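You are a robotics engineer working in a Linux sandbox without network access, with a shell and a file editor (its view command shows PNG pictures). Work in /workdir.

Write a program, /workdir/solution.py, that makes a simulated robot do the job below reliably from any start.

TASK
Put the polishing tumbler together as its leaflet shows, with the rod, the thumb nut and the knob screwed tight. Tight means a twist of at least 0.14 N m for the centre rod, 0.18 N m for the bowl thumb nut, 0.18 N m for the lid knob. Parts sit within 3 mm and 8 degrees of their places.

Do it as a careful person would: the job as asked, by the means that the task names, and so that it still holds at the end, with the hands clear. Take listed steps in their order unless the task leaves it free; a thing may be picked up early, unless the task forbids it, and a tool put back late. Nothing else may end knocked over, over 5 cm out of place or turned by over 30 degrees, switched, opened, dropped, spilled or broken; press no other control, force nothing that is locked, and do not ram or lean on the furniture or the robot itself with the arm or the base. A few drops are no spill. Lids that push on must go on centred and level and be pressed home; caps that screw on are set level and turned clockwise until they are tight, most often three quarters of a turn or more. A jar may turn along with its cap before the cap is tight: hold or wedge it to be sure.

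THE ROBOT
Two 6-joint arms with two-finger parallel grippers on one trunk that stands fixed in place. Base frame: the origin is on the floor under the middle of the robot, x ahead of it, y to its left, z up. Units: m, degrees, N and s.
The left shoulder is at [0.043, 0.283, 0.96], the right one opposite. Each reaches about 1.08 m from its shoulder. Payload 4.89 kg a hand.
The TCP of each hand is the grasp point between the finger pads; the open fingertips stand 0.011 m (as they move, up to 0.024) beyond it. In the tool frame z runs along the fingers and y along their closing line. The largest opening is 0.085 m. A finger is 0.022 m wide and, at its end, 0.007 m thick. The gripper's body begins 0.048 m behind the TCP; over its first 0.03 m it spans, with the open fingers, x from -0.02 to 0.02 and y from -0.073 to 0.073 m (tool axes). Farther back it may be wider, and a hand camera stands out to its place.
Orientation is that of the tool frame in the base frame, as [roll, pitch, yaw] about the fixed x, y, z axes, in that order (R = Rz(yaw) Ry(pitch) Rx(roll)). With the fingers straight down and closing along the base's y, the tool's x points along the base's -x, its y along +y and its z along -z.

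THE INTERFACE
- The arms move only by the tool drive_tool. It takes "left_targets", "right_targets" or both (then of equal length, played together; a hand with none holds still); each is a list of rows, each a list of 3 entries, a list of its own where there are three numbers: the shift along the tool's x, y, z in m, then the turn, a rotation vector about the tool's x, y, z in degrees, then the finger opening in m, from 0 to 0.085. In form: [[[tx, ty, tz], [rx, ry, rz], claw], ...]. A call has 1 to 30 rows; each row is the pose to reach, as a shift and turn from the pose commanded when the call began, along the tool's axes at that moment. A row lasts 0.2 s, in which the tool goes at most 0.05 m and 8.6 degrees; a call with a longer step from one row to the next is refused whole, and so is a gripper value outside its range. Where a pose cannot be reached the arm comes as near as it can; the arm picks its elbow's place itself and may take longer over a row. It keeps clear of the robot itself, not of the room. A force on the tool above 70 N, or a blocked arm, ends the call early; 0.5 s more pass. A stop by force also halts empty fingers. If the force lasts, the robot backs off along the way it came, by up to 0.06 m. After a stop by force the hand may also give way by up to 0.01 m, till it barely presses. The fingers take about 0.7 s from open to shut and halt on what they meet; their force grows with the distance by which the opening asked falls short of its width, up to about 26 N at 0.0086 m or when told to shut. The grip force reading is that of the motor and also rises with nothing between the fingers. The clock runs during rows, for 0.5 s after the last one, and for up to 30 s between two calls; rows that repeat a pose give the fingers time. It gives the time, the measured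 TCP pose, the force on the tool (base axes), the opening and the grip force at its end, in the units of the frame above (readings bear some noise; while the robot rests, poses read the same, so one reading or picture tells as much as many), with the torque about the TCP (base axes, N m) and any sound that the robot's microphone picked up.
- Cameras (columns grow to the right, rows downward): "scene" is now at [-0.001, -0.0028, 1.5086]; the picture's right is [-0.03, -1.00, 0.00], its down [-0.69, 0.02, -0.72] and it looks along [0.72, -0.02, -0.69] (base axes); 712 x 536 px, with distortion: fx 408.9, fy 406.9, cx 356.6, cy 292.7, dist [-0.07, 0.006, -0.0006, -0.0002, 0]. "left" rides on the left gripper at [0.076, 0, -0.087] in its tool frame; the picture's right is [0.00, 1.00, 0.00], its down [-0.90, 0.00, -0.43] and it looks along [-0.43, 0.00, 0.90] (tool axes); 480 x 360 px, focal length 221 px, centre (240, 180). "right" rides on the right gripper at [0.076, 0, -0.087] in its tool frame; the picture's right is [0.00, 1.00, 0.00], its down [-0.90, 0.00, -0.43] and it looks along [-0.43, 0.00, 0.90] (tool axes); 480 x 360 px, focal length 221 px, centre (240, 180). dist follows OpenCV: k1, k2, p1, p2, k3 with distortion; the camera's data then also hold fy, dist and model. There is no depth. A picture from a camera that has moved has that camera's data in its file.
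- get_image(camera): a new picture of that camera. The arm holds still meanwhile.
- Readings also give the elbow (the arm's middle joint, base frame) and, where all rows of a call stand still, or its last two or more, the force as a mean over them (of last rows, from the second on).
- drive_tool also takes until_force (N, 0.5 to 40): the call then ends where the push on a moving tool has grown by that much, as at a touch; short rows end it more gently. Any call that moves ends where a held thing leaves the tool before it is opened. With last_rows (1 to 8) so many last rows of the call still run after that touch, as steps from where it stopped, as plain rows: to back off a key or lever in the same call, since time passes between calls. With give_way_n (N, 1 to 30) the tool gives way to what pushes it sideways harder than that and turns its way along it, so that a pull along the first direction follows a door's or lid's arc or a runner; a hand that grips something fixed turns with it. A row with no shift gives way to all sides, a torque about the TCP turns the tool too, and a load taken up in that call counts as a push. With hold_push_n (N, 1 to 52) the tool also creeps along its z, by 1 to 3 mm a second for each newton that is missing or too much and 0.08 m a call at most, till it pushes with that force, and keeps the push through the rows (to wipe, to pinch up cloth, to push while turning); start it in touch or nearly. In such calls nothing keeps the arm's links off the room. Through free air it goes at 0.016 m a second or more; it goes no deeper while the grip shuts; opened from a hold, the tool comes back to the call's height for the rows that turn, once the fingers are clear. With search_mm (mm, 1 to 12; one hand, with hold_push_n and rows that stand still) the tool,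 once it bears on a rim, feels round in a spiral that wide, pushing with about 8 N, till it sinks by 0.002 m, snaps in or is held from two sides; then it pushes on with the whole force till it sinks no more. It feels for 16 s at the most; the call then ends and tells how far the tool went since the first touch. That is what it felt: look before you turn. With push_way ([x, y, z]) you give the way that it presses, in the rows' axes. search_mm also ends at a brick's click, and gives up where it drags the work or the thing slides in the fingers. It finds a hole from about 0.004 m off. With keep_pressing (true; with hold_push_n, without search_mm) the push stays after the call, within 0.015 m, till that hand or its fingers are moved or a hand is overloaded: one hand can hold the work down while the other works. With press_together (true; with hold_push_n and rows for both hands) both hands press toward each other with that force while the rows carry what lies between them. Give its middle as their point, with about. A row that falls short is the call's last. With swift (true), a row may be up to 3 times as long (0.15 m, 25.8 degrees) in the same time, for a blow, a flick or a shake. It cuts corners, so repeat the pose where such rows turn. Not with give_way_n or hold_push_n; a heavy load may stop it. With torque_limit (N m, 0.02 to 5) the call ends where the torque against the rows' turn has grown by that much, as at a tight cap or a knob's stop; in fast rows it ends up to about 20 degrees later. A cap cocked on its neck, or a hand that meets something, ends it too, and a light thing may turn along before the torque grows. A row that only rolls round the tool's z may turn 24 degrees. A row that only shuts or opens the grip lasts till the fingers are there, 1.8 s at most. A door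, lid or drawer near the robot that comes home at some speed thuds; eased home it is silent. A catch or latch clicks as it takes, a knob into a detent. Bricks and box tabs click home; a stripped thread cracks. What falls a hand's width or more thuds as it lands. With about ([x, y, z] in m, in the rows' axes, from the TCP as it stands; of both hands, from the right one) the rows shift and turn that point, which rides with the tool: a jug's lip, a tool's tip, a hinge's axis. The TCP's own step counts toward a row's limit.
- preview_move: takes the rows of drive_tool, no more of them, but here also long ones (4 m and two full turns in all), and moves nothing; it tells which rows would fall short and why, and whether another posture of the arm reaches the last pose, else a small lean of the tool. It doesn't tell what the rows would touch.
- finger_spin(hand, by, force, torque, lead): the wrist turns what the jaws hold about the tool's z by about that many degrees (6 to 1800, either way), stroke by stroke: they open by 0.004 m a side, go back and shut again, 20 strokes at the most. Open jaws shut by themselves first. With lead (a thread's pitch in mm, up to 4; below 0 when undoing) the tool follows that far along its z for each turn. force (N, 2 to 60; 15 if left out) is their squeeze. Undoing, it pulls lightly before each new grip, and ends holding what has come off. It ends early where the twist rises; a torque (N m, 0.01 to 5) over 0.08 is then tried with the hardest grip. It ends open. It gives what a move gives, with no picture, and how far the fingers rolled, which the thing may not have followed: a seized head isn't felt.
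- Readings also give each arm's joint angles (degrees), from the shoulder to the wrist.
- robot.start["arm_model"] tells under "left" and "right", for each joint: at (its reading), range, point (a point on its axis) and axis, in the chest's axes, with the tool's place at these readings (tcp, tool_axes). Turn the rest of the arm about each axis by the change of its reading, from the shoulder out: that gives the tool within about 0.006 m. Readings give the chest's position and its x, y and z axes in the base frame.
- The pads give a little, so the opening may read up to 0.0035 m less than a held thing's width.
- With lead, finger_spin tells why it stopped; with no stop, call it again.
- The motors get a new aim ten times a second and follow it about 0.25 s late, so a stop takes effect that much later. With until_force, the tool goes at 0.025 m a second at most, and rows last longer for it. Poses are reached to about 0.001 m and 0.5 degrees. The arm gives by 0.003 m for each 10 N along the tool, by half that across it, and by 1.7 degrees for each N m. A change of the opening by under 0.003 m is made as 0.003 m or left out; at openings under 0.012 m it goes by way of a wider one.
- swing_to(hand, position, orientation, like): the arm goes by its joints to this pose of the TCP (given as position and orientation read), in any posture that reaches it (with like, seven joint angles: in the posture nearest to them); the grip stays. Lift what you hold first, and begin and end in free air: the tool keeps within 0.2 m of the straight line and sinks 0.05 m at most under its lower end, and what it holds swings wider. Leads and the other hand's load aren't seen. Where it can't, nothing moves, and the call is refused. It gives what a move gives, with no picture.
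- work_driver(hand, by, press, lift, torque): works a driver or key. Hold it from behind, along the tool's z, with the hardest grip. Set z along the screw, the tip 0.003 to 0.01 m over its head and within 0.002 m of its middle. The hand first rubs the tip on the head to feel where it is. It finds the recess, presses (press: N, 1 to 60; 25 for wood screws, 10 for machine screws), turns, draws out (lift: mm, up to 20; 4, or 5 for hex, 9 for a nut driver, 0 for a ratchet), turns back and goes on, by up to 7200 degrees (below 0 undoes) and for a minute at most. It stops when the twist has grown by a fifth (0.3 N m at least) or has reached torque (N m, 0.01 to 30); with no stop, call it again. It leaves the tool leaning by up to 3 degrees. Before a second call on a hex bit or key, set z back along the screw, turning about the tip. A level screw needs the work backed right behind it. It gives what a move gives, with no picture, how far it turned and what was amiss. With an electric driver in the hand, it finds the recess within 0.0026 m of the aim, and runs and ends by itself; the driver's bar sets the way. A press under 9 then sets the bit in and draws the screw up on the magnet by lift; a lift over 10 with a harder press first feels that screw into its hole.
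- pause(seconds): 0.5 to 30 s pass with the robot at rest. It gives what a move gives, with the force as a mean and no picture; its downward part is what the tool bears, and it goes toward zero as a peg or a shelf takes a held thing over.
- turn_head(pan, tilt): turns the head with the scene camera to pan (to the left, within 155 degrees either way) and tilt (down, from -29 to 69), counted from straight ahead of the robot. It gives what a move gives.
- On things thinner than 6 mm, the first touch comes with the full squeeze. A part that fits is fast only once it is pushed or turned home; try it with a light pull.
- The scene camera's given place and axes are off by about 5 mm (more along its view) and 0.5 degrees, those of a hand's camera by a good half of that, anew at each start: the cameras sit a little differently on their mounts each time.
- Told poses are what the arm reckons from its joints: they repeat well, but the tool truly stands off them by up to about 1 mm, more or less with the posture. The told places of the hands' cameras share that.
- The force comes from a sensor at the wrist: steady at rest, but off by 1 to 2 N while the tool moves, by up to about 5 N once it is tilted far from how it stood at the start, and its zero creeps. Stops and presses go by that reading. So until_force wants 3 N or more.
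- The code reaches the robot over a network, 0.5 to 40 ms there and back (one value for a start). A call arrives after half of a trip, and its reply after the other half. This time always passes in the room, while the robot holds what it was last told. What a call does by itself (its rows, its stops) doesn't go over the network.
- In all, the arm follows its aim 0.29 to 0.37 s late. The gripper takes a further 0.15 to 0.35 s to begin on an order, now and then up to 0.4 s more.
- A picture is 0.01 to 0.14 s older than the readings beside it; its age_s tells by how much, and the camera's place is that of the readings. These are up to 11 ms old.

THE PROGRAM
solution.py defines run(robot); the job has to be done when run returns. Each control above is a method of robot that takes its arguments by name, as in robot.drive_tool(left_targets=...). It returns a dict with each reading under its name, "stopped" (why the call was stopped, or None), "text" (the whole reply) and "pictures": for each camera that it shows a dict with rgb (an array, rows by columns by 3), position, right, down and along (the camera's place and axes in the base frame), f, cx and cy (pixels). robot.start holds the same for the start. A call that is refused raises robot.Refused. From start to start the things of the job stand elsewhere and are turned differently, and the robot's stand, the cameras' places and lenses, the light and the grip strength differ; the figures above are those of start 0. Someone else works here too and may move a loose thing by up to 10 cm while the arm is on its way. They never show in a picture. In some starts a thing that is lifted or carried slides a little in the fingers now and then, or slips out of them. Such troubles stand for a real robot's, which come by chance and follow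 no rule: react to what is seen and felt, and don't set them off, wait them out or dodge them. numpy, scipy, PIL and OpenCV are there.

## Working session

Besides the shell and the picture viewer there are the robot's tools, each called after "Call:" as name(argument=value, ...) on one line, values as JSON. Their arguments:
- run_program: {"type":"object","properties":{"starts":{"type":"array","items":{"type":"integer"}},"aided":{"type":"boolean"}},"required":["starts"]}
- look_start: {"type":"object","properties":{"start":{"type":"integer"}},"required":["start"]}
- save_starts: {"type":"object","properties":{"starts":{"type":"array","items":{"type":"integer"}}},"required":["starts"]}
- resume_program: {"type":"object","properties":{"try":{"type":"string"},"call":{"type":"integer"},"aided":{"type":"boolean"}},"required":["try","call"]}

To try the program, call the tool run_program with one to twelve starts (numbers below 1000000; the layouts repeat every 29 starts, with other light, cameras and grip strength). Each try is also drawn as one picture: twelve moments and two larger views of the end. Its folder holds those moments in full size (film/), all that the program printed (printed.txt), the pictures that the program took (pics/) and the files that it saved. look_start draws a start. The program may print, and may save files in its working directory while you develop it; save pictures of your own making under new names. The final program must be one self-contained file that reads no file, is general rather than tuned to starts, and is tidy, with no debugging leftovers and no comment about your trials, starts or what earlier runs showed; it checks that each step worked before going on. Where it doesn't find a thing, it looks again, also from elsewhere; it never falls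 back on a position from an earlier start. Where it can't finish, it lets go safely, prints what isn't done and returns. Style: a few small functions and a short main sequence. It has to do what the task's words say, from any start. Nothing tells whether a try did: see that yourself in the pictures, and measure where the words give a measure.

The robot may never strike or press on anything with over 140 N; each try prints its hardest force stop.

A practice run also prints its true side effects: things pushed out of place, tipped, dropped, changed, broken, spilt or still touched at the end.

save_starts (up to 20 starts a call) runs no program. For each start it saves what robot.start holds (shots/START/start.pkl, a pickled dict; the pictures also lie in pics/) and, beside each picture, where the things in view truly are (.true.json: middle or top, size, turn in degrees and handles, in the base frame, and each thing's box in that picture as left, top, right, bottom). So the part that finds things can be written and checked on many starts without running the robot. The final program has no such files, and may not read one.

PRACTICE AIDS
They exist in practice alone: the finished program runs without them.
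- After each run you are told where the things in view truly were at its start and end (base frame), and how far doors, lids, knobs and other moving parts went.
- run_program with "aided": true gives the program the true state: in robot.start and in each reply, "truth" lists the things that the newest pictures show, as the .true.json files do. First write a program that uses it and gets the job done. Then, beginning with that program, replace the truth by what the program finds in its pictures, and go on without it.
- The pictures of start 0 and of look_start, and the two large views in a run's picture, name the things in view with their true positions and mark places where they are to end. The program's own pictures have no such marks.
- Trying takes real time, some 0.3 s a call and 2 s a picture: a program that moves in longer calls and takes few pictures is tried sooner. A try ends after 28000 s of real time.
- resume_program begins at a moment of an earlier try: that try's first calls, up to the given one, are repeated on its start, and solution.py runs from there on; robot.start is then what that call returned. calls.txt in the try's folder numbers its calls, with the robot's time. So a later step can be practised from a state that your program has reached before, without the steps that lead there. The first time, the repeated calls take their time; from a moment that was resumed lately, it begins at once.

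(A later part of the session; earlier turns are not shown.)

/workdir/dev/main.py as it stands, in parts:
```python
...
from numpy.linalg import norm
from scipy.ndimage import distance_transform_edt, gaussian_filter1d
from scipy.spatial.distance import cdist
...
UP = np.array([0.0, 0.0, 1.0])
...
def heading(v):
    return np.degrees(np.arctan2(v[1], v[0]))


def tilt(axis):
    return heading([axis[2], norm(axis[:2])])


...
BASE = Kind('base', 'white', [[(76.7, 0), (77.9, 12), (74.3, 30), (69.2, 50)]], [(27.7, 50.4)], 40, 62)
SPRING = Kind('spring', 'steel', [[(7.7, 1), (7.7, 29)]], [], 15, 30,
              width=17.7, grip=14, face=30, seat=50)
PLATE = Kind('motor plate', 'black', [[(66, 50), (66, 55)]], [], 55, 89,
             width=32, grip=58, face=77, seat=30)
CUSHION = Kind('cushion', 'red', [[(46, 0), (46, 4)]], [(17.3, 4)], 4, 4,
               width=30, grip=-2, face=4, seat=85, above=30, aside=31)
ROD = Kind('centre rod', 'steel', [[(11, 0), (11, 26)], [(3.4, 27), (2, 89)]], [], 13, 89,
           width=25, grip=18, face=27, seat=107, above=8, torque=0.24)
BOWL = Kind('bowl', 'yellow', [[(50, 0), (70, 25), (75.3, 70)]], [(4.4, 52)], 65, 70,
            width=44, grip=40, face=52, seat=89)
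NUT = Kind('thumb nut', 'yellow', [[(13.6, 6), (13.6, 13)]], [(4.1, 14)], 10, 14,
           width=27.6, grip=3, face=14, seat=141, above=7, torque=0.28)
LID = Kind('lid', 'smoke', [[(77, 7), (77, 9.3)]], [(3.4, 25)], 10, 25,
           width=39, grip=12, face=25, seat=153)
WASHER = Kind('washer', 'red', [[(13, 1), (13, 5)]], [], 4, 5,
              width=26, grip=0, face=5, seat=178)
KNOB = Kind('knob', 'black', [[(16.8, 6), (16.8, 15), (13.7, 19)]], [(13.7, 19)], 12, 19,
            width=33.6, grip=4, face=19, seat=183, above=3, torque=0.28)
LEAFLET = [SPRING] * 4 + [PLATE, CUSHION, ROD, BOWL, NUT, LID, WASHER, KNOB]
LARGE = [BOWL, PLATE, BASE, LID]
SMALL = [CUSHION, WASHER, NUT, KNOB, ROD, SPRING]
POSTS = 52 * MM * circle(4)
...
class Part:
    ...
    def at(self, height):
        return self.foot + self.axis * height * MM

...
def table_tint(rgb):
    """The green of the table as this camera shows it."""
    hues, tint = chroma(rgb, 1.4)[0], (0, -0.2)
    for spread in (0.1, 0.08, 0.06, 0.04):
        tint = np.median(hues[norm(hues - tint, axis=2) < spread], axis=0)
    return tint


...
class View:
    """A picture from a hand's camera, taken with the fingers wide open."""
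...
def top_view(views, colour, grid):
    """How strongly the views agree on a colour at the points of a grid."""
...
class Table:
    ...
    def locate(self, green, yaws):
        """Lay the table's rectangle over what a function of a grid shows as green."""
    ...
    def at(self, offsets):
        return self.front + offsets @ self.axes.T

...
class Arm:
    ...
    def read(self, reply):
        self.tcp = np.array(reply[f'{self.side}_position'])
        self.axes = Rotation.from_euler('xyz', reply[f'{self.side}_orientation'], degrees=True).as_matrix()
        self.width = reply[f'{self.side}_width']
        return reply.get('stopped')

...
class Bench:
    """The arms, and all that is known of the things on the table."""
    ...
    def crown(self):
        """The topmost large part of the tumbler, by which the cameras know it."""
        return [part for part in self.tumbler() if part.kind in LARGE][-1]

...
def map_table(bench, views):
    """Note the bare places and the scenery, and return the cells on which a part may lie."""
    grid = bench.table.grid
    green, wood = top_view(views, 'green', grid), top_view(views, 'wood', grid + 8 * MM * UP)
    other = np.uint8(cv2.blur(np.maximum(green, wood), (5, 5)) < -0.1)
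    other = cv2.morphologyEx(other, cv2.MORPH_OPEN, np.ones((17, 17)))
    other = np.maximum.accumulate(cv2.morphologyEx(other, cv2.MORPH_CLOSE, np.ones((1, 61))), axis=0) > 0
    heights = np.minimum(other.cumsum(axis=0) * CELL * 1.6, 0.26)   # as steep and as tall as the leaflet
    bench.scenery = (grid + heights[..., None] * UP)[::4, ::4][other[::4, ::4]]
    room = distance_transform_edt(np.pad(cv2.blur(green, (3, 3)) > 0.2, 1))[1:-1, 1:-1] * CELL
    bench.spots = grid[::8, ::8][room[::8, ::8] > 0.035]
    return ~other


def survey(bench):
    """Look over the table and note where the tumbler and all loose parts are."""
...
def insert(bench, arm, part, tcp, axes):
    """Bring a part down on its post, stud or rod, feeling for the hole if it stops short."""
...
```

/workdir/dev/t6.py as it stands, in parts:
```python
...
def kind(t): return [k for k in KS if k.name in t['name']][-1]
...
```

```bash
cd /workdir && cat dev/debug.py && cat dev/t8.py && ls dev runs shots
```

```text
# ================================================================ DEBUG LAYER
import pickle as _pk, time as _time, traceback as _tb
np.set_printoptions(suppress=True, linewidth=220, precision=1)
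_D = {'clock': 0, 'truth': [], 'pics': [], 'sum': [], 't0': _time.time()}
_TN = {'base': 'tumbler base', 'spring': 'coil spring', 'motor plate': 'motor plate', 'cushion': 'rubber cushion', 'centre rod': 'centre rod', 'bowl': 'tumbler bowl', 'thumb nut': 'bowl thumb nut', 'lid': 'tumbler lid', 'washer': 'lid washer', 'knob': 'lid knob'}
def _log(*a): print('[%4.0f #%d]' % (_D['clock'], _D.get('n', 0)), *a)
def _err(part):
    c = part.at(part.kind.height / 2)
    T = [t for t in _D['truth'] or [] if t['name'] == _TN[part.kind.name]]
    s = '%s at %s tilt %.0f hd %.0f turn %.1f sc %.2f' % (part.kind.name, (part.foot - TABLE_TOP * UP) * 1000, tilt(part.axis), heading(part.axis), part.turn, part.score)
    if T:
        t = min(T, key=lambda t: norm(c - t['centre']))
        s += ' | ERR %s tilt %s turn %.0f' % ((c - t['centre']) * 1000, t['tilt'], (t['yaw'] + 45) % 90)
    return s
class _Robot:
    def __init__(s, r): s.r = r; s.start = r.start; s.Refused = r.Refused
    def __getattr__(s, name):
        def call(**kw):
            r = getattr(s.r, name)(**kw); _D['n'] = _D.get('n', 0) + 1
            _D['clock'] = r.get('clock', _D['clock'])
            if name == 'get_image':
                _D['truth'] = r.get('truth'); p = r['pictures'][kw['camera']]
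                _D['pics'].append({**{k: v for k, v in p.items() if k != 'rgb'}, 'png': cv2.imencode('.png', p['rgb'])[1], 'n': _D['n'], 'side': kw['camera'], 'truth': r.get('truth'), 'tag': _D.get('tag')})
                return r
            std = ('clock', 'left_', 'right_', 'chest', 'head', 'left joints', 'right joints', 'stops so far')
            extra = ' | '.join(l.split('; the commanded')[0] for l in r['text'].split('\n') if not l.startswith(std)).replace('the force on the tool changed by as much as was asked', 'touch')
            side = kw.get('hand') or ('left' if 'left_targets' in kw else 'right')
            if extra or norm(r[side + '_contact_force']) > 7:
                _log('     ', side[0], name, [k for k in kw if 'targets' not in k], (np.array(r[side + '_position']) - TABLE_TOP * UP) * 1000, 'F', r[side + '_contact_force'], 'w %.1f' % (r[side + '_width'] * 1000), extra)
            return r
        return call
def _wrap(name, before=None, after=None):
    f = globals()[name]
    def g(*a, **k):
        if before: before(*a, **k)
        try: r = f(*a, **k)
        except Trouble as e:
            if name in ('handle', 'survey', 'draw_near', 'free_hands'): _log('TROUBLE', e); _D['sum'].append('T%d@%d:%s' % (a[0].done, _D['n'], str(e)[:70]))
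            raise
        if after: after(r, *a, **k)
        return r
    globals()[name] = g
def _tag(b, what): _D['tag'] = (what, _pk.dumps({'done': b.done, 'mount': {a.side: a.mount for a in b.arms}, 'tint': {a.side: a.tint for a in b.arms}, 'base': b.base and (b.base.foot, b.base.turn), 'loose': [(p.kind.name, p.foot, p.axis, p.turn) for p in b.loose]}))
_wrap('survey', lambda b: _tag(b, 'survey'), lambda r, b: [_log('  survey', _err(p).split(' | ')[0]) for p in [b.base] + b.loose])
_wrap('gauge', lambda b, a: _tag(b, 'gauge'), lambda r, b, a: _log('gauge', a.side, _err(b.crown()), 'mount', a.mount))
_wrap('inspect', lambda b, a, p: _tag(b, 'inspect %d' % b.loose.index(p)), lambda r, b, a, p: _log('inspect', a.side, _err(p)))
_wrap('pick', lambda b, a, p, t, x: _log('  pick tool tilt %.0f roll %.0f room %.0f' % (tilt(-x[:, 2]), a.posture(t, x)[2], clearance(t, x, loose_opening(p.kind), b.obstacles(p)))), lambda r, b, a, p, t, x: (_D.update(hold=(replace(p), *r)), _log('  gripped w %.1f off' % (a.width * 1000), (a.tcp - t) @ x * 1000)))
def _inhand(r, b, a, tcp, axes, load=None):
    if load is not None and _D['aided']:
        _D['tag'] = ('hand', None); a.robot.get_image(camera=a.side); p, t, x = _D['hold']; R = a.axes @ x.T
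        _log('  in hand', _err(replace(p, foot=a.tcp + R @ (p.foot - t), axis=R @ p.axis, turn=(p.turn + heading(R[:, 0])) % 90)), 'tool tilt %.0f yaw %.0f w %.1f' % (tilt(-axes[:, 2]), heading(axes[:, 1]) - 90, a.width * 1000))
_wrap('travel', None, _inhand)
_wrap('lower', None, lambda r, b, a, p, t, *_: _log('  lowered', (a.tcp - t) * 1000))
_wrap('insert', None, lambda r, b, a, p, t, *_: _log('  inserted', (a.tcp - t) * 1000))
def _felt(r, a, seat):
    _log('  FELT %s %.1f' % (seat.kind.name, r)); _D['sum'].append('%s %.1f' % (seat.kind.name[-4:], r))
    if _D['aided']: _D['tag'] = ('felt', None); a.robot.get_image(camera=a.side); _log('  seat', _err(seat))
_wrap('feel', None, _felt)
_run = run
def run(robot):
    _D['aided'] = 'truth' in robot.start
    try: _run(_Robot(robot))
    except Exception: _tb.print_exc(); print(_tb.format_exc()); _D['sum'].append('EXC')
    _pk.dump({'start': {k: v for k, v in robot.start.items()}, 'pics': _D['pics']}, open('log.pkl', 'wb'))
    print(' ' * 3000)
    print('SUM t=%.0f real=%.0f' % (_D['clock'], _time.time() - _D['t0']), '; '.join(_D['sum']))
import sys,pickle,time; sys.path.insert(0,'dev')
from main import *
import main
from PIL import Image
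np.set_printoptions(suppress=True,linewidth=220,precision=1)
for s in range(0):
    t=Table(pickle.load(open(f'shots/{s}/start.pkl','rb'))['pictures']['scene']); print(s,t.yaw,t.front*1000,end=' | ')
print()
class R: start=pickle.load(open('shots/0/start.pkl','rb'))
ims=[]
TN={'base': 'tumbler base', 'spring': 'coil spring', 'motor plate': 'motor plate', 'cushion': 'rubber cushion', 'centre rod': 'centre rod', 'bowl': 'tumbler bowl', 'thumb nut': 'bowl thumb nut', 'lid': 'tumbler lid', 'washer': 'lid washer', 'knob': 'lid knob'}
for s in (29,31,32,4,34,36,37,42):
    D=pickle.load(open(f'runs/009_start{s}/views.pkl','rb')); R.start['pictures']=D['scene']['pictures']; t0=time.time()
    b=Bench(R); A={a.side:a for a in b.arms}
    for p in D['survey'][::-1]: A[p['side']].tint=table_tint(p['rgb'])
    main.survey_views=lambda b:[View(p,A[p['side']]) for p in D['survey']]
    survey(b); T=[t for t,_ in D['close']]; t1=time.time()
    print(s,b.table.yaw,b.table.front[:2]*1000,'%.0fs'%(t1-t0),' | '.join('%s %.2f e%.0f t%.0f'%(p.kind.name[-4:],p.score,1000*min(norm(p.at(p.kind.height/2)-t['centre']) for t in T if t['name']==TN[p.kind.name]),tilt(p.axis)) for p in b.loose))
    im=np.zeros((480,480,3),np.uint8)
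    for P,c in ((b.spots,(0,160,0)),(b.scenery,(200,200,200)),(b.points(),(255,128,0))):
        for p in P: cv2.circle(im,(int((0.6-p[1])*330),int((1.5-p[0])*330)),1,c,-1)
    ims.append(im)
    out=[]
    for side,(t,P) in D['cal'].items():
        k=CUSHION if 'cush' in t['name'] else LID
        fit(Part(k,np.r_[t['centre'][:2],t['foot_top_z'][0]],UP),[View(p,A[side]) for p in P],3,True)
    for t,P in D['close']:
        for k in (BASE,PLATE):
            if t['name']==TN[k.name]:
                W=[View(p,A[p['side']]) for p in P]; f=fit(Part(k,np.r_[t['centre'][:2],t['foot_top_z'][0]],UP),W,2)
                out.append('%s %.1f'%(k.name,(post_turn(f,W)-t['yaw'])%90-45))
    a=b.arms[1]; way=a.within(b.base.at(250),down(heading(b.base.foot-a.shoulder)))-b.base.at(250); b.base.foot+=way; out.append('drag %.0f'%(norm(way)*1000)); t1=time.time()
    for i,k in enumerate(LEAFLET):
        if not any(p.kind is k for p in b.loose): continue
        b.done=i; p=max([p for p in b.loose if p.kind is k],key=lambda p:p.upright+p.score); o=k.name[-4:]
        for _ in range(4):
            try: arm,tcp,axes,goal,final=plan(b,b.arms,p)
            except Trouble: o+=' NONE %d'%len(list(grasps(b.arms[1],p,b.obstacles(p)))); break
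            o+=' %s%.0f>%.0f'%(arm.side[0],tilt(-axes[:,2]),tilt(-carried(p,goal,tcp,axes)[1][:,2]))
            p.foot,p.axis=goal.foot,goal.axis
            if final: break
        b.loose.remove(p); out.append(o)
    print('    ',' | '.join(out),'%.0fs'%(time.time()-t1))
Image.fromarray(np.vstack([np.hstack(ims[:4]),np.hstack(ims[4:])])).save('pics/m.png')
dev:
cal.pkl
collect.py
debug.py
lib0.py
main.py
meas.py
mont.py
rect.py
t1.py
t2.py
t3.py
t4.py
t5.py
t6.py
t7.py
t8.py
vis.py

runs:
002_start1
003_start0
004_start12
004_start8
005_start10
006_start10
007_start10
008_start10
009_start29
009_start31
009_start32
009_start34
009_start36
009_start37
009_start4
009_start42

shots:
0
1
10
11
12
13
14
15
2
3
4
5
6
7
8
9
```

```bash
cd /workdir && cat > dev/t9.py <<'EOF'
import sys,pickle,time; sys.path.insert(0,'dev')
from main import *
import main
from PIL import Image
class R: start=pickle.load(open('shots/0/start.pkl','rb'))
ims=[]
for s in map(int,sys.argv[1:]):
    D=pickle.load(open(f'runs/009_start{s}/views.pkl','rb')); R.start['pictures']=D['scene']['pictures']
    b=Bench(R); A={a.side:a for a in b.arms}
    for p in D['survey'][::-1]: A[p['side']].tint=table_tint(p['rgb'])
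    V=[View(p,A[p['side']]) for p in D['survey']]
    b.table.locate(lambda grid: top_view(V, 'green', grid), b.table.yaw + np.arange(-3, 3.1, 0.5))
    for v in V:
        for c in range(3): v.maps[c]=v.rgb[...,c].copy()
    im=np.dstack([top_view(V,c,b.table.grid) for c in range(3)]).clip(0,255).astype(np.uint8)
    st=((top_view(V,'steel',b.table.grid+0.013*UP)+1)*127).astype(np.uint8)
    ims.append(np.hstack([im[::-1,::-1],np.dstack([st]*3)[::-1,::-1]]))
im=np.vstack(ims); Image.fromarray(im).resize((int(im.shape[1]*1.5),int(im.shape[0]*1.5))).save('pics/m.png')
EOF
python3 dev/t9.py 29 31 32
```

```text
(no output)
```

View /workdir/pics/m.png

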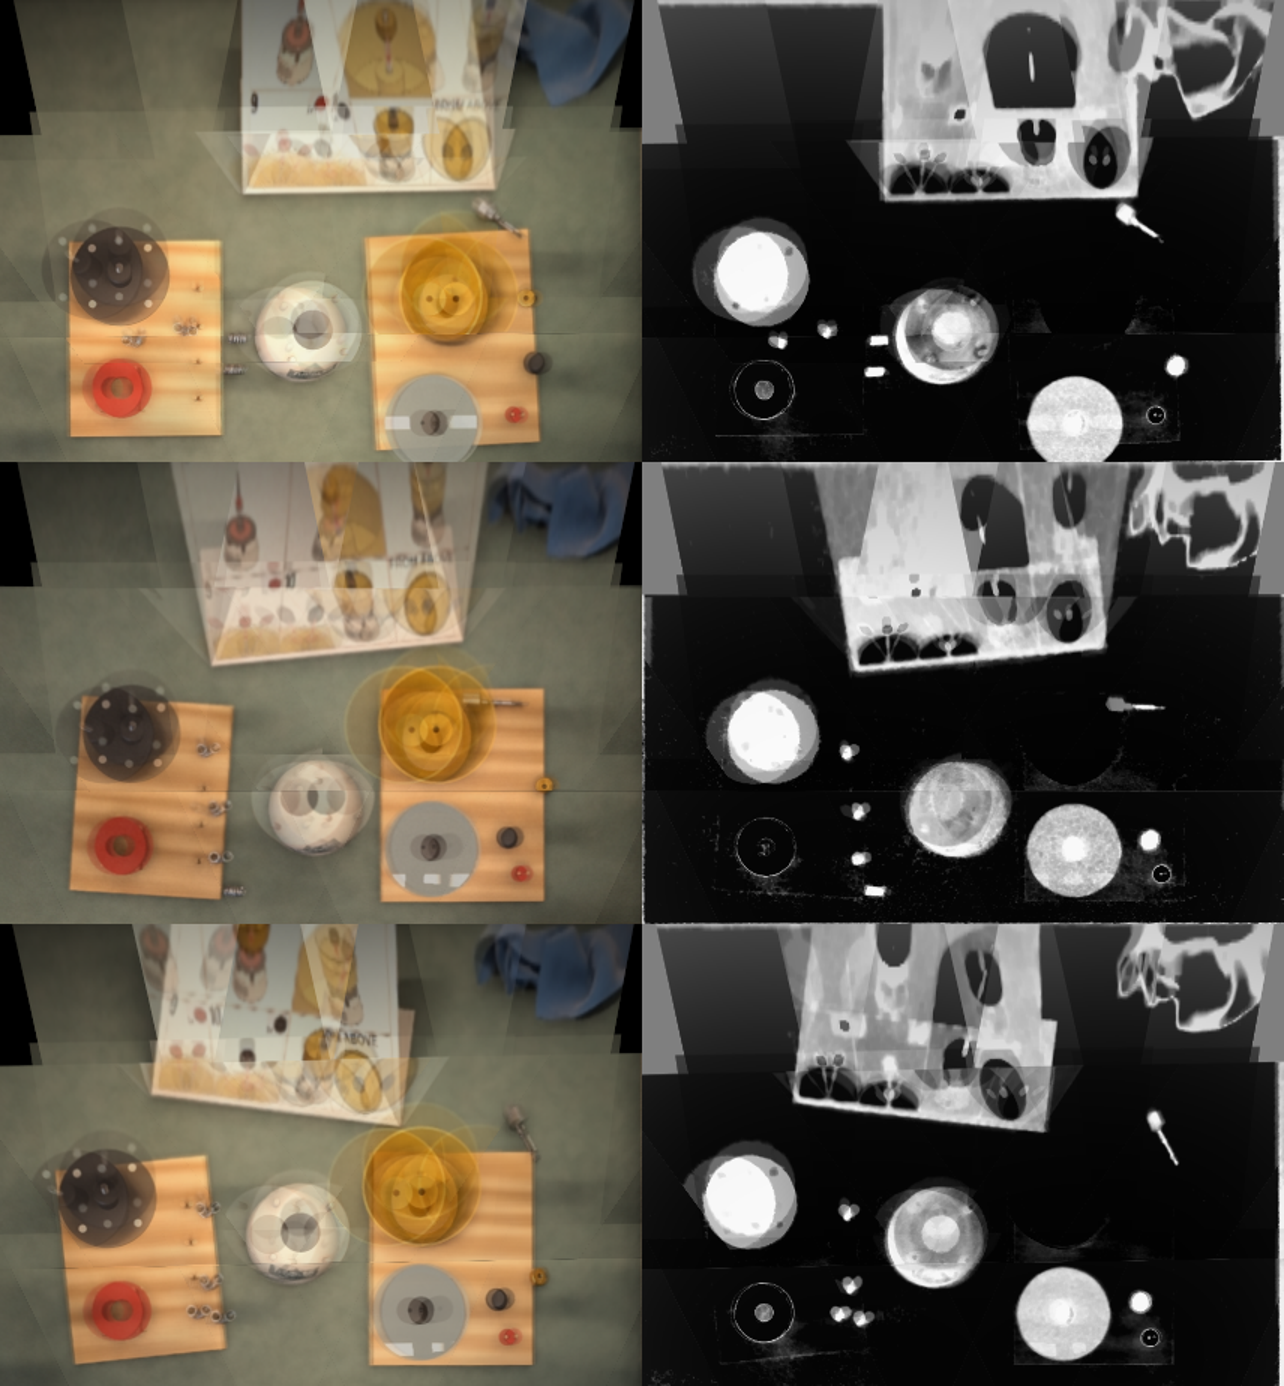

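```bash
cd /workdir && python3 - <<'EOF'
import re
s=open('dev/main.py').read()
s=s.replace("from scipy.ndimage import distance_transform_edt, gaussian_filter1d","from scipy.ndimage import binary_fill_holes, distance_transform_edt, gaussian_filter1d")
s=s.replace("""    other = np.uint8(cv2.blur(np.maximum(green, wood), (5, 5)) < -0.1)
    other = cv2.morphologyEx(other, cv2.MORPH_OPEN, np.ones((17, 17)))
    other = np.maximum.accumulate(cv2.morphologyEx(other, cv2.MORPH_CLOSE, np.ones((1, 61))), axis=0) > 0
""","""    other = cv2.morphologyEx(np.uint8(np.maximum(green, wood) < -0.1), cv2.MORPH_CLOSE, np.ones((5, 5)))
    other = cv2.morphologyEx(np.uint8(binary_fill_holes(other)), cv2.MORPH_OPEN, np.ones((21, 21)))
    other = np.maximum.accumulate(other, axis=0) > 0
""")
s=s.replace("""    return ~other

""","""    return distance_transform_edt(np.pad(~other[5:-5, 5:-5], 5)) > 3

""")
s=s.replace("""LARGE = [BOWL, PLATE, BASE, LID]
SMALL = [CUSHION, WASHER, NUT, KNOB, ROD, SPRING]""","""LARGE = [BOWL, PLATE, BASE, LID, CUSHION]
SMALL = [WASHER, NUT, KNOB, ROD, SPRING]""")
s=s.replace("if part.kind in LARGE][-1]","if part.kind in (BASE, PLATE, BOWL, LID)][-1]")
open('dev/main.py','w').write(s)
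EOF
time python3 dev/t8.py
```

```text
29 -0.5 [674.5 -55.9] 12s bowl 0.55 e4 t0 | late 0.94 e2 t0 | lid 0.87 e3 t0 | hion 0.91 e3 t0 | sher 0.86 e2 t0 |  nut 0.81 e4 t0 | knob 0.84 e2 t0 |  rod 0.44 e3 t90 | ring 0.69 e4 t91 | ring 0.75 e4 t88 | ring 0.68 e3 t0 | ring 0.75 e3 t0
     motor plate -0.2 | base 0.0 | base 0.2 | drag 38 | ring l10>10 | ring l0>0 | ring l43>45 | ring l46>45 | late l10>10 | hion l0>0 |  rod NONE 0 | bowl r10>10 |  nut r0>0 | lid r0>0 | sher r0>0 | knob r0>0 5s
31 -45.0 [ 413.7 -399.5] 14s bowl 0.55 e7 t0 | late 0.86 e6 t0 | lid 0.80 e4 t0 | hion 0.89 e5 t0 | sher 0.93 e4 t0 |  nut 0.72 e5 t0 | knob 0.87 e5 t0 |  rod 0.50 e10 t85 | ring 0.63 e4 t0 | ring 0.63 e6 t0 | ring 0.64 e4 t0 | ring 0.56 e4 t90
     motor plate 0.8 | base 1.0 | base 0.8 | drag 0 | ring r0>0 | ring r0>0 | ring r0>0 | ring r45>45 | late r0>0 | hion r0>0 |  rod NONE 10 | bowl r0>0 |  nut r0>0 | lid r0>0 | sher r10>10 | knob r0>0 6s
32 0.0 [625. -60.] 13s bowl 0.57 e3 t0 | late 0.89 e1 t0 | lid 0.78 e2 t0 | hion 0.91 e1 t0 | sher 0.95 e2 t0 |  nut 0.79 e3 t31 | knob 0.91 e2 t0 |  rod 0.59 e4 t88 | ring 0.77 e2 t0 | ring 0.73 e2 t0 | ring 0.67 e2 t0 | ring 0.57 e3 t0
     motor plate 0.0 | base 0.5 | base 0.8 | drag 31 | ring r10>10 | ring l0>0 | ring r0>0 | ring r0>0 | late l0>0 | hion l0>0 |  rod r48>45 r0>0 | bowl r10>10 |  nut r14>45 r0>0 | lid r0>0 | sher r0>0 | knob r0>0 5s
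4 -45.5 [ 438.7 -375.1] 11s bowl 0.51 e3 t0 | late 0.92 e4 t0 | lid 0.82 e3 t0 | hion 0.92 e4 t0 | sher 0.85 e2 t0 |  nut 0.79 e2 t0 | knob 0.82 e3 t31 |  rod 0.42 e3 t91 | ring 0.59 e6 t0 | ring 0.55 e4 t0 | ring 0.72 e4 t0 | ring 0.46 e4 t0
     motor plate -0.8 | base -0.8 | base -0.8 | drag 0 | ring r0>0 | ring r0>0 | ring r0>0 | ring r0>0 | late r0>0 | hion r0>0 |  rod r1>5 l45>45 r0>0 | bowl r0>0 |  nut r0>0 | lid r0>0 | sher r10>10 | knob r31>0 r0>0 5s
34 0.0 [625. -60.] 12s bowl 0.55 e4 t0 | late 0.90 e3 t0 | lid 0.77 e2 t0 | hion 0.91 e2 t0 | sher 0.83 e2 t0 |  nut 0.86 e2 t0 | knob 0.78 e3 t31 |  rod 0.33 e12 t97 | ring 0.72 e2 t0 | ring 0.66 e2 t88 | ring 0.63 e2 t0 | ring 0.70 e1 t0
     motor plate 0.0 | base -0.5 | base -0.2 | drag 3 | ring l10>10 | ring l0>0 | ring r0>0 | ring l43>45 | late l10>10 | hion l0>0 |  rod NONE 23 | bowl r10>10 |  nut r0>0 | lid r0>0 | sher r0>0 | knob r14>45 r0>0 7s
36 0.0 [625. -60.] 12s bowl 0.60 e2 t0 | late 0.86 e2 t0 | lid 0.68 e2 t0 | hion 0.91 e2 t0 | sher 0.90 e2 t0 |  nut 0.74 e3 t0 | knob 0.67 e2 t31 |  rod 0.24 e559 t0 | ring 0.70 e3 t0 | ring 0.65 e3 t0 | ring 0.69 e4 t0 | ring 0.47 e538 t0
     motor plate -0.5 | base -0.8 | base 0.2 | drag 35 | ring l10>10 | ring r0>0 | ring l0>0 | ring r20>20 | late l0>0 | hion l0>0 |  rod r0>0 | bowl r10>10 |  nut r0>0 | lid r0>0 | sher r0>0 | knob r14>45 r0>0 5s
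37 -1.0 [ 573.2 -110. ] 11s bowl 0.59 e4 t0 | late 0.76 e2 t0 | lid 0.65 e0 t0 | hion 0.88 e3 t0 | sher 0.97 e3 t0 |  nut 0.74 e5 t31 | knob 0.82 e7 t31 |  rod 0.46 e5 t89 | ring 0.77 e3 t0 | ring 0.53 e3 t88 | ring 0.64 e3 t88 | ring 0.60 e4 t0
     motor plate 0.0 | base 0.8 | base 0.5 | drag 0 | ring r0>0 | ring r10>10 | ring r43>45 | ring l43>45 | late l10>10 | hion r0>0 |  rod r16>15 r45>45 r0>0 | bowl r0>0 |  nut r31>0 r0>0 | lid r0>0 | sher r0>0 | knob r31>0 r0>0 9s
42 0.0 [ 615. -110.] 11s bowl 0.61 e7 t0 | late 0.90 e2 t0 | lid 0.73 e7 t0 | hion 0.91 e2 t0 | sher 0.93 e5 t0 |  nut 0.74 e6 t0 | knob 0.73 e6 t0 | ring 0.69 e4 t89 | ring 0.62 e5 t0 | ring 0.53 e3 t0 | ring 0.37 e447 t0
     motor plate 0.0 | base -0.2 | base 0.0 | drag 22 | ring r10>10 | ring r0>0 | ring r20>20 | ring l44>45 | late l10>10 | hion r0>0 | bowl r10>10 |  nut r0>0 | lid r0>0 | sher r0>0 | knob r0>0 3s
real	2m27.088s
user	2m28.053s
sys	0m1.405s
```

View /workdir/pics/m.png

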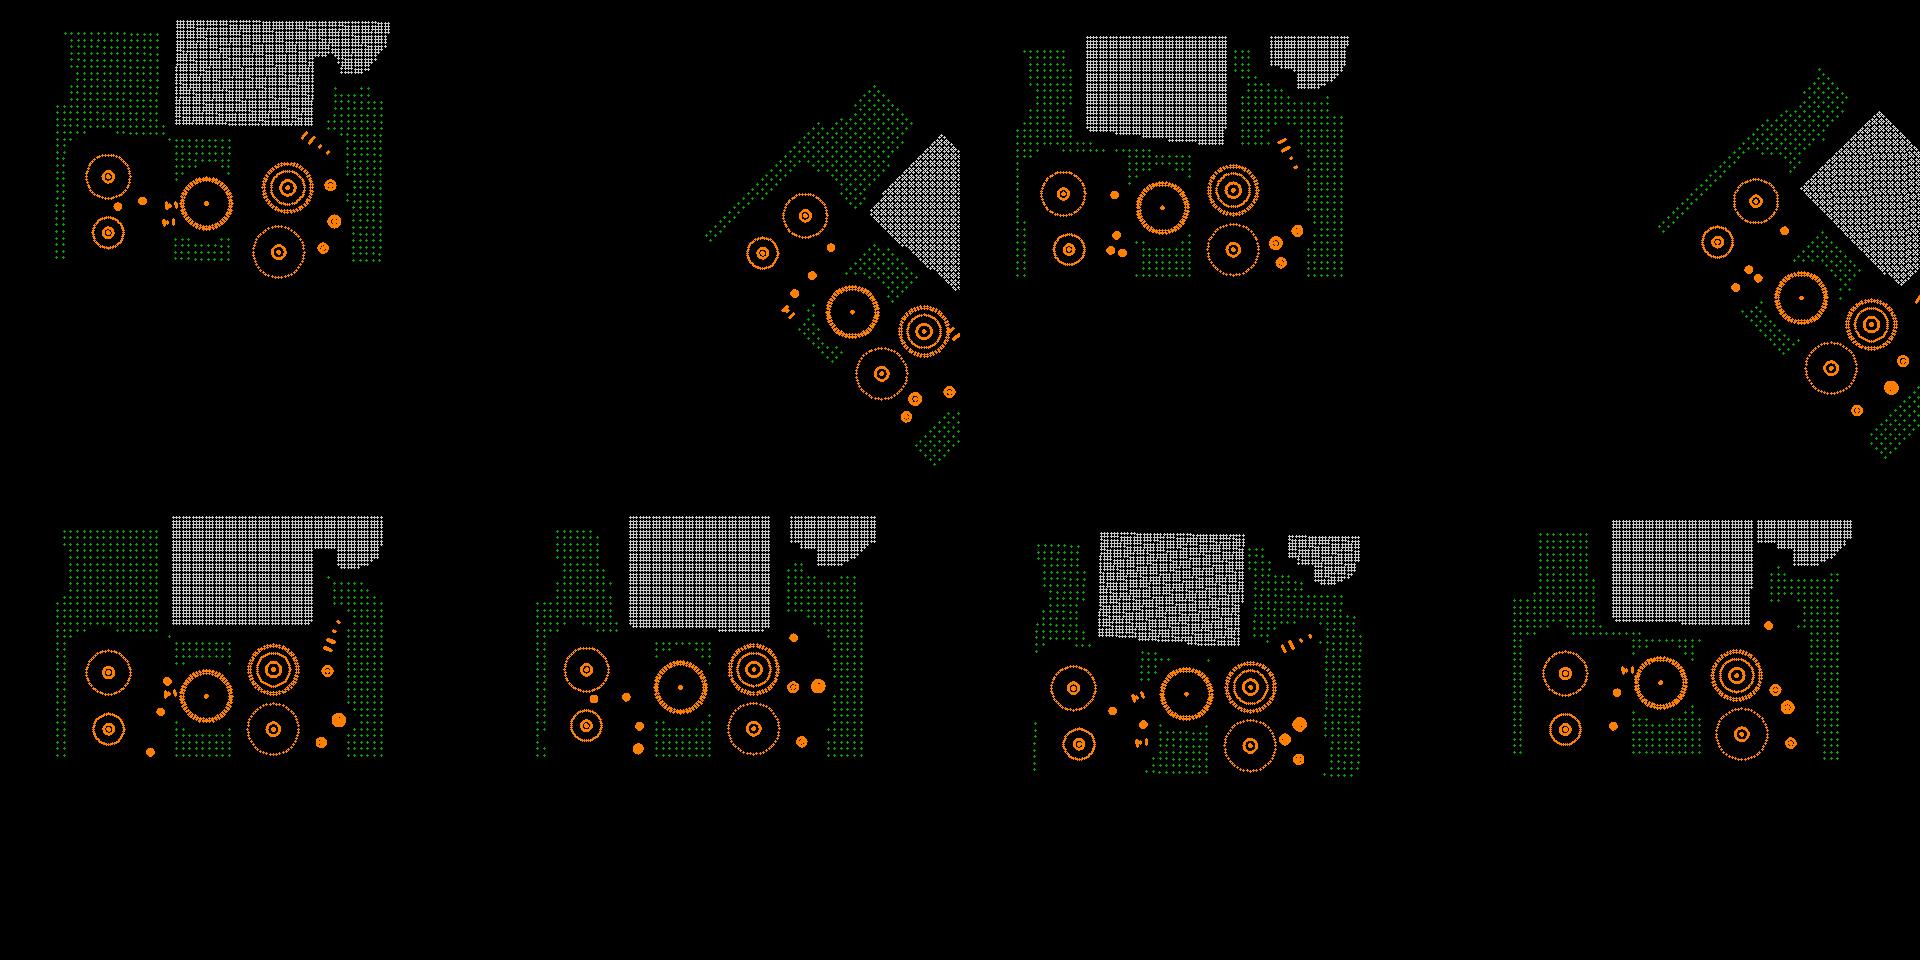

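```bash
cd /workdir && python3 dev/t9.py 34 36 42; python3 - <<'EOF'
import json,glob
for s in range(16):
    for f in glob.glob(f'/workdir/shots/{s}/pics/*scene*.true.json'):
        T=json.load(open(f))
        T=T if isinstance(T,list) else T.get('things',T)
        print(s,[(t['name'][-4:],[round(x,3) for x in t['centre']],t['yaw'],t['tilt']) for t in T if t['name'] in('centre rod','tumbler bowl')])
EOF
```

```text
0 [('bowl', [0.933, -0.274, 0.783], -88.0, 0), (' rod', [1.064, -0.361, 0.752], -125.0, 90)]
1 [('bowl', [0.93, -0.289, 0.783], -91.0, 0), (' rod', [0.999, -0.416, 0.76], 72.0, 90)]
2 [('bowl', [0.492, -0.746, 0.783], -135.0, 0), (' rod', [0.456, -0.86, 0.76], -139.0, 90)]
3 [('bowl', [0.925, -0.23, 0.783], -90.0, 0), (' rod', [1.033, -0.4, 0.752], -72.0, 90)]
4 [('bowl', [0.514, -0.706, 0.783], -133.0, 0), (' rod', [0.565, -0.884, 0.753], 147.0, 90)]
5 [('bowl', [0.925, -0.23, 0.783], -90.0, 0), (' rod', [1.019, -0.408, 0.76], -22.0, 90)]
6 [('bowl', [0.876, -0.244, 0.783], -90.0, 0), (' rod', [1.026, -0.368, 0.752], 135.0, 90)]
7 [('bowl', [0.925, -0.23, 0.783], -90.0, 0), (' rod', [0.983, -0.351, 0.76], 89.0, 90)]
8 [('bowl', [0.875, -0.28, 0.783], -90.0, 0), (' rod', [1.01, -0.421, 0.752], 27.0, 90)]
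9 [('bowl', [0.878, -0.244, 0.783], -93.0, 0), (' rod', [0.966, -0.409, 0.752], -131.0, 90)]
10 [('bowl', [0.875, -0.23, 0.783], -90.0, 0), (' rod', [0.928, -0.373, 0.76], -83.0, 90)]
11 [('bowl', [0.925, -0.23, 0.783], -90.0, 0), (' rod', [1.004, -0.4, 0.752], 171.0, 90)]
12 [('bowl', [0.875, -0.28, 0.783], -90.0, 0), (' rod', [1.065, -0.369, 0.752], 27.0, 90)]
13 [('bowl', [0.911, -0.302, 0.783], -85.0, 0), (' rod', [1.077, -0.425, 0.749], -109.0, 99)]
14 [('bowl', [0.926, -0.238, 0.783], -91.0, 0), (' rod', [0.973, -0.411, 0.76], -50.0, 90)]
15 [('bowl', [0.906, -0.231, 0.783], -88.0, 0), (' rod', [1.054, -0.313, 0.749], -56.0, 99)]
```

View /workdir/pics/m.png

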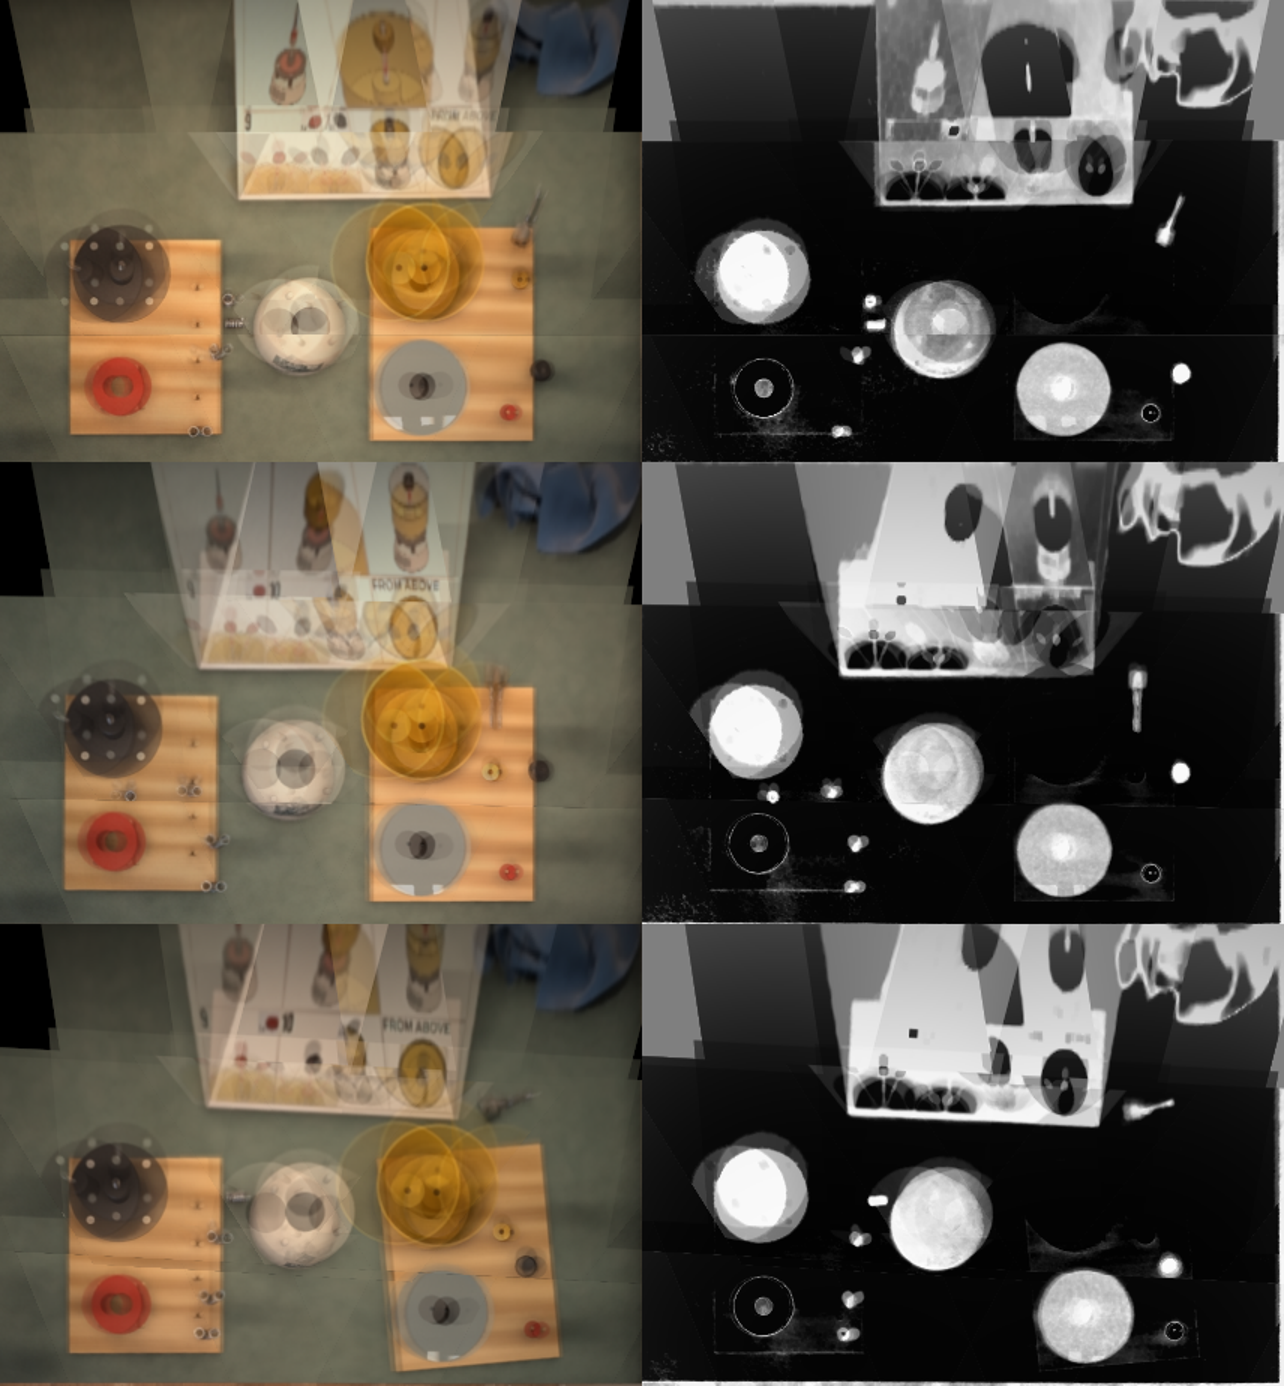

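```bash
cd /workdir && cat > dev/t10.py <<'EOF'
import sys,pickle,time; sys.path.insert(0,'dev')
from main import *
import main
np.set_printoptions(suppress=True,linewidth=220,precision=1)
class R: start=pickle.load(open('shots/0/start.pkl','rb'))
def d(p): return '%s %s t%.0f h%.0f s%.2f'%(p.kind.name,(p.at(p.kind.height/2))*1000,tilt(p.axis),heading(p.axis),p.score)
f0=main.fit
def f1(p,*a):
    r=f0(p,*a)
    if p.kind is ROD: print('   ',d(p),'->',d(r))
    return r
main.fit=f1
for s in map(int,sys.argv[1:]):
    D=pickle.load(open(f'runs/009_start{s}/views.pkl','rb')); R.start['pictures']=D['scene']['pictures']
    b=Bench(R); A={a.side:a for a in b.arms}
    for p in D['survey'][::-1]: A[p['side']].tint=table_tint(p['rgb'])
    main.survey_views=lambda b:[View(p,A[p['side']]) for p in D['survey']]
    print(s,[t['centre'] for t,_ in D['close'] if t['name']=='centre rod']); survey(b)
EOF
python3 dev/t10.py 34 36 42 & python3 dev/t10.py 29 31 4; wait
```

```text
34 [[1.019, -0.408, 0.76]]
    centre rod [675.  142.5 790.5] t0 h0 s0.60 -> centre rod [674.  142.7 787.4] t0 h0 s0.20
    centre rod [1028.8 -410.3  753. ] t90 h-24 s0.50 -> centre rod [1029.  -408.8  753.5] t97 h-21 s0.33
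36 [[0.983, -0.351, 0.76]]
    centre rod [685.  120.  790.5] t0 h0 s0.61 -> centre rod [685.2 120.7 790. ] t0 h0 s0.24
    centre rod [1040.8   76.3  753. ] t90 h84 s0.48 -> centre rod [1039.2   79.7  753.9] t88 h84 s0.21
42 [[1.077, -0.425, 0.749]]
    centre rod [920.   32.5 790.5] t0 h0 s0.62 -> centre rod [920.5  33.9 788.4] t0 h0 s0.08
    centre rod [1065.   -16.5  753. ] t90 h-90 s0.53 -> centre rod [1064.7  -21.6  752.9] t89 h-89 s0.19
29 [[1.064, -0.361, 0.752]]
    centre rod [874.6 242.4 790.5] t0 h0 s0.62 -> centre rod [876.3 245.3 785.9] t0 h0 s0.19
    centre rod [1063.6 -357.4  753. ] t90 h-126 s0.64 -> centre rod [1063.9 -358.2  753. ] t90 h-127 s0.44
31 [[0.456, -0.86, 0.76]]
    centre rod [ 611.6 -353.6  790.5] t0 h0 s0.63 -> centre rod [ 609.4 -351.   793.9] t0 h0 s0.25
    centre rod [ 464.5 -859.   753. ] t90 h-138 s0.59 -> centre rod [ 464.7 -854.7  759.7] t85 h-141 s0.50
4 [[0.565, -0.884, 0.753]]
    centre rod [ 630.3 -295.4  790.5] t0 h0 s0.61 -> centre rod [ 628.  -297.3  791.5] t0 h0 s0.26
    centre rod [ 566.2 -891.5  753. ] t90 h-126 s0.59 -> centre rod [ 567.2 -885.9  754.3] t91 h-124 s0.42
```

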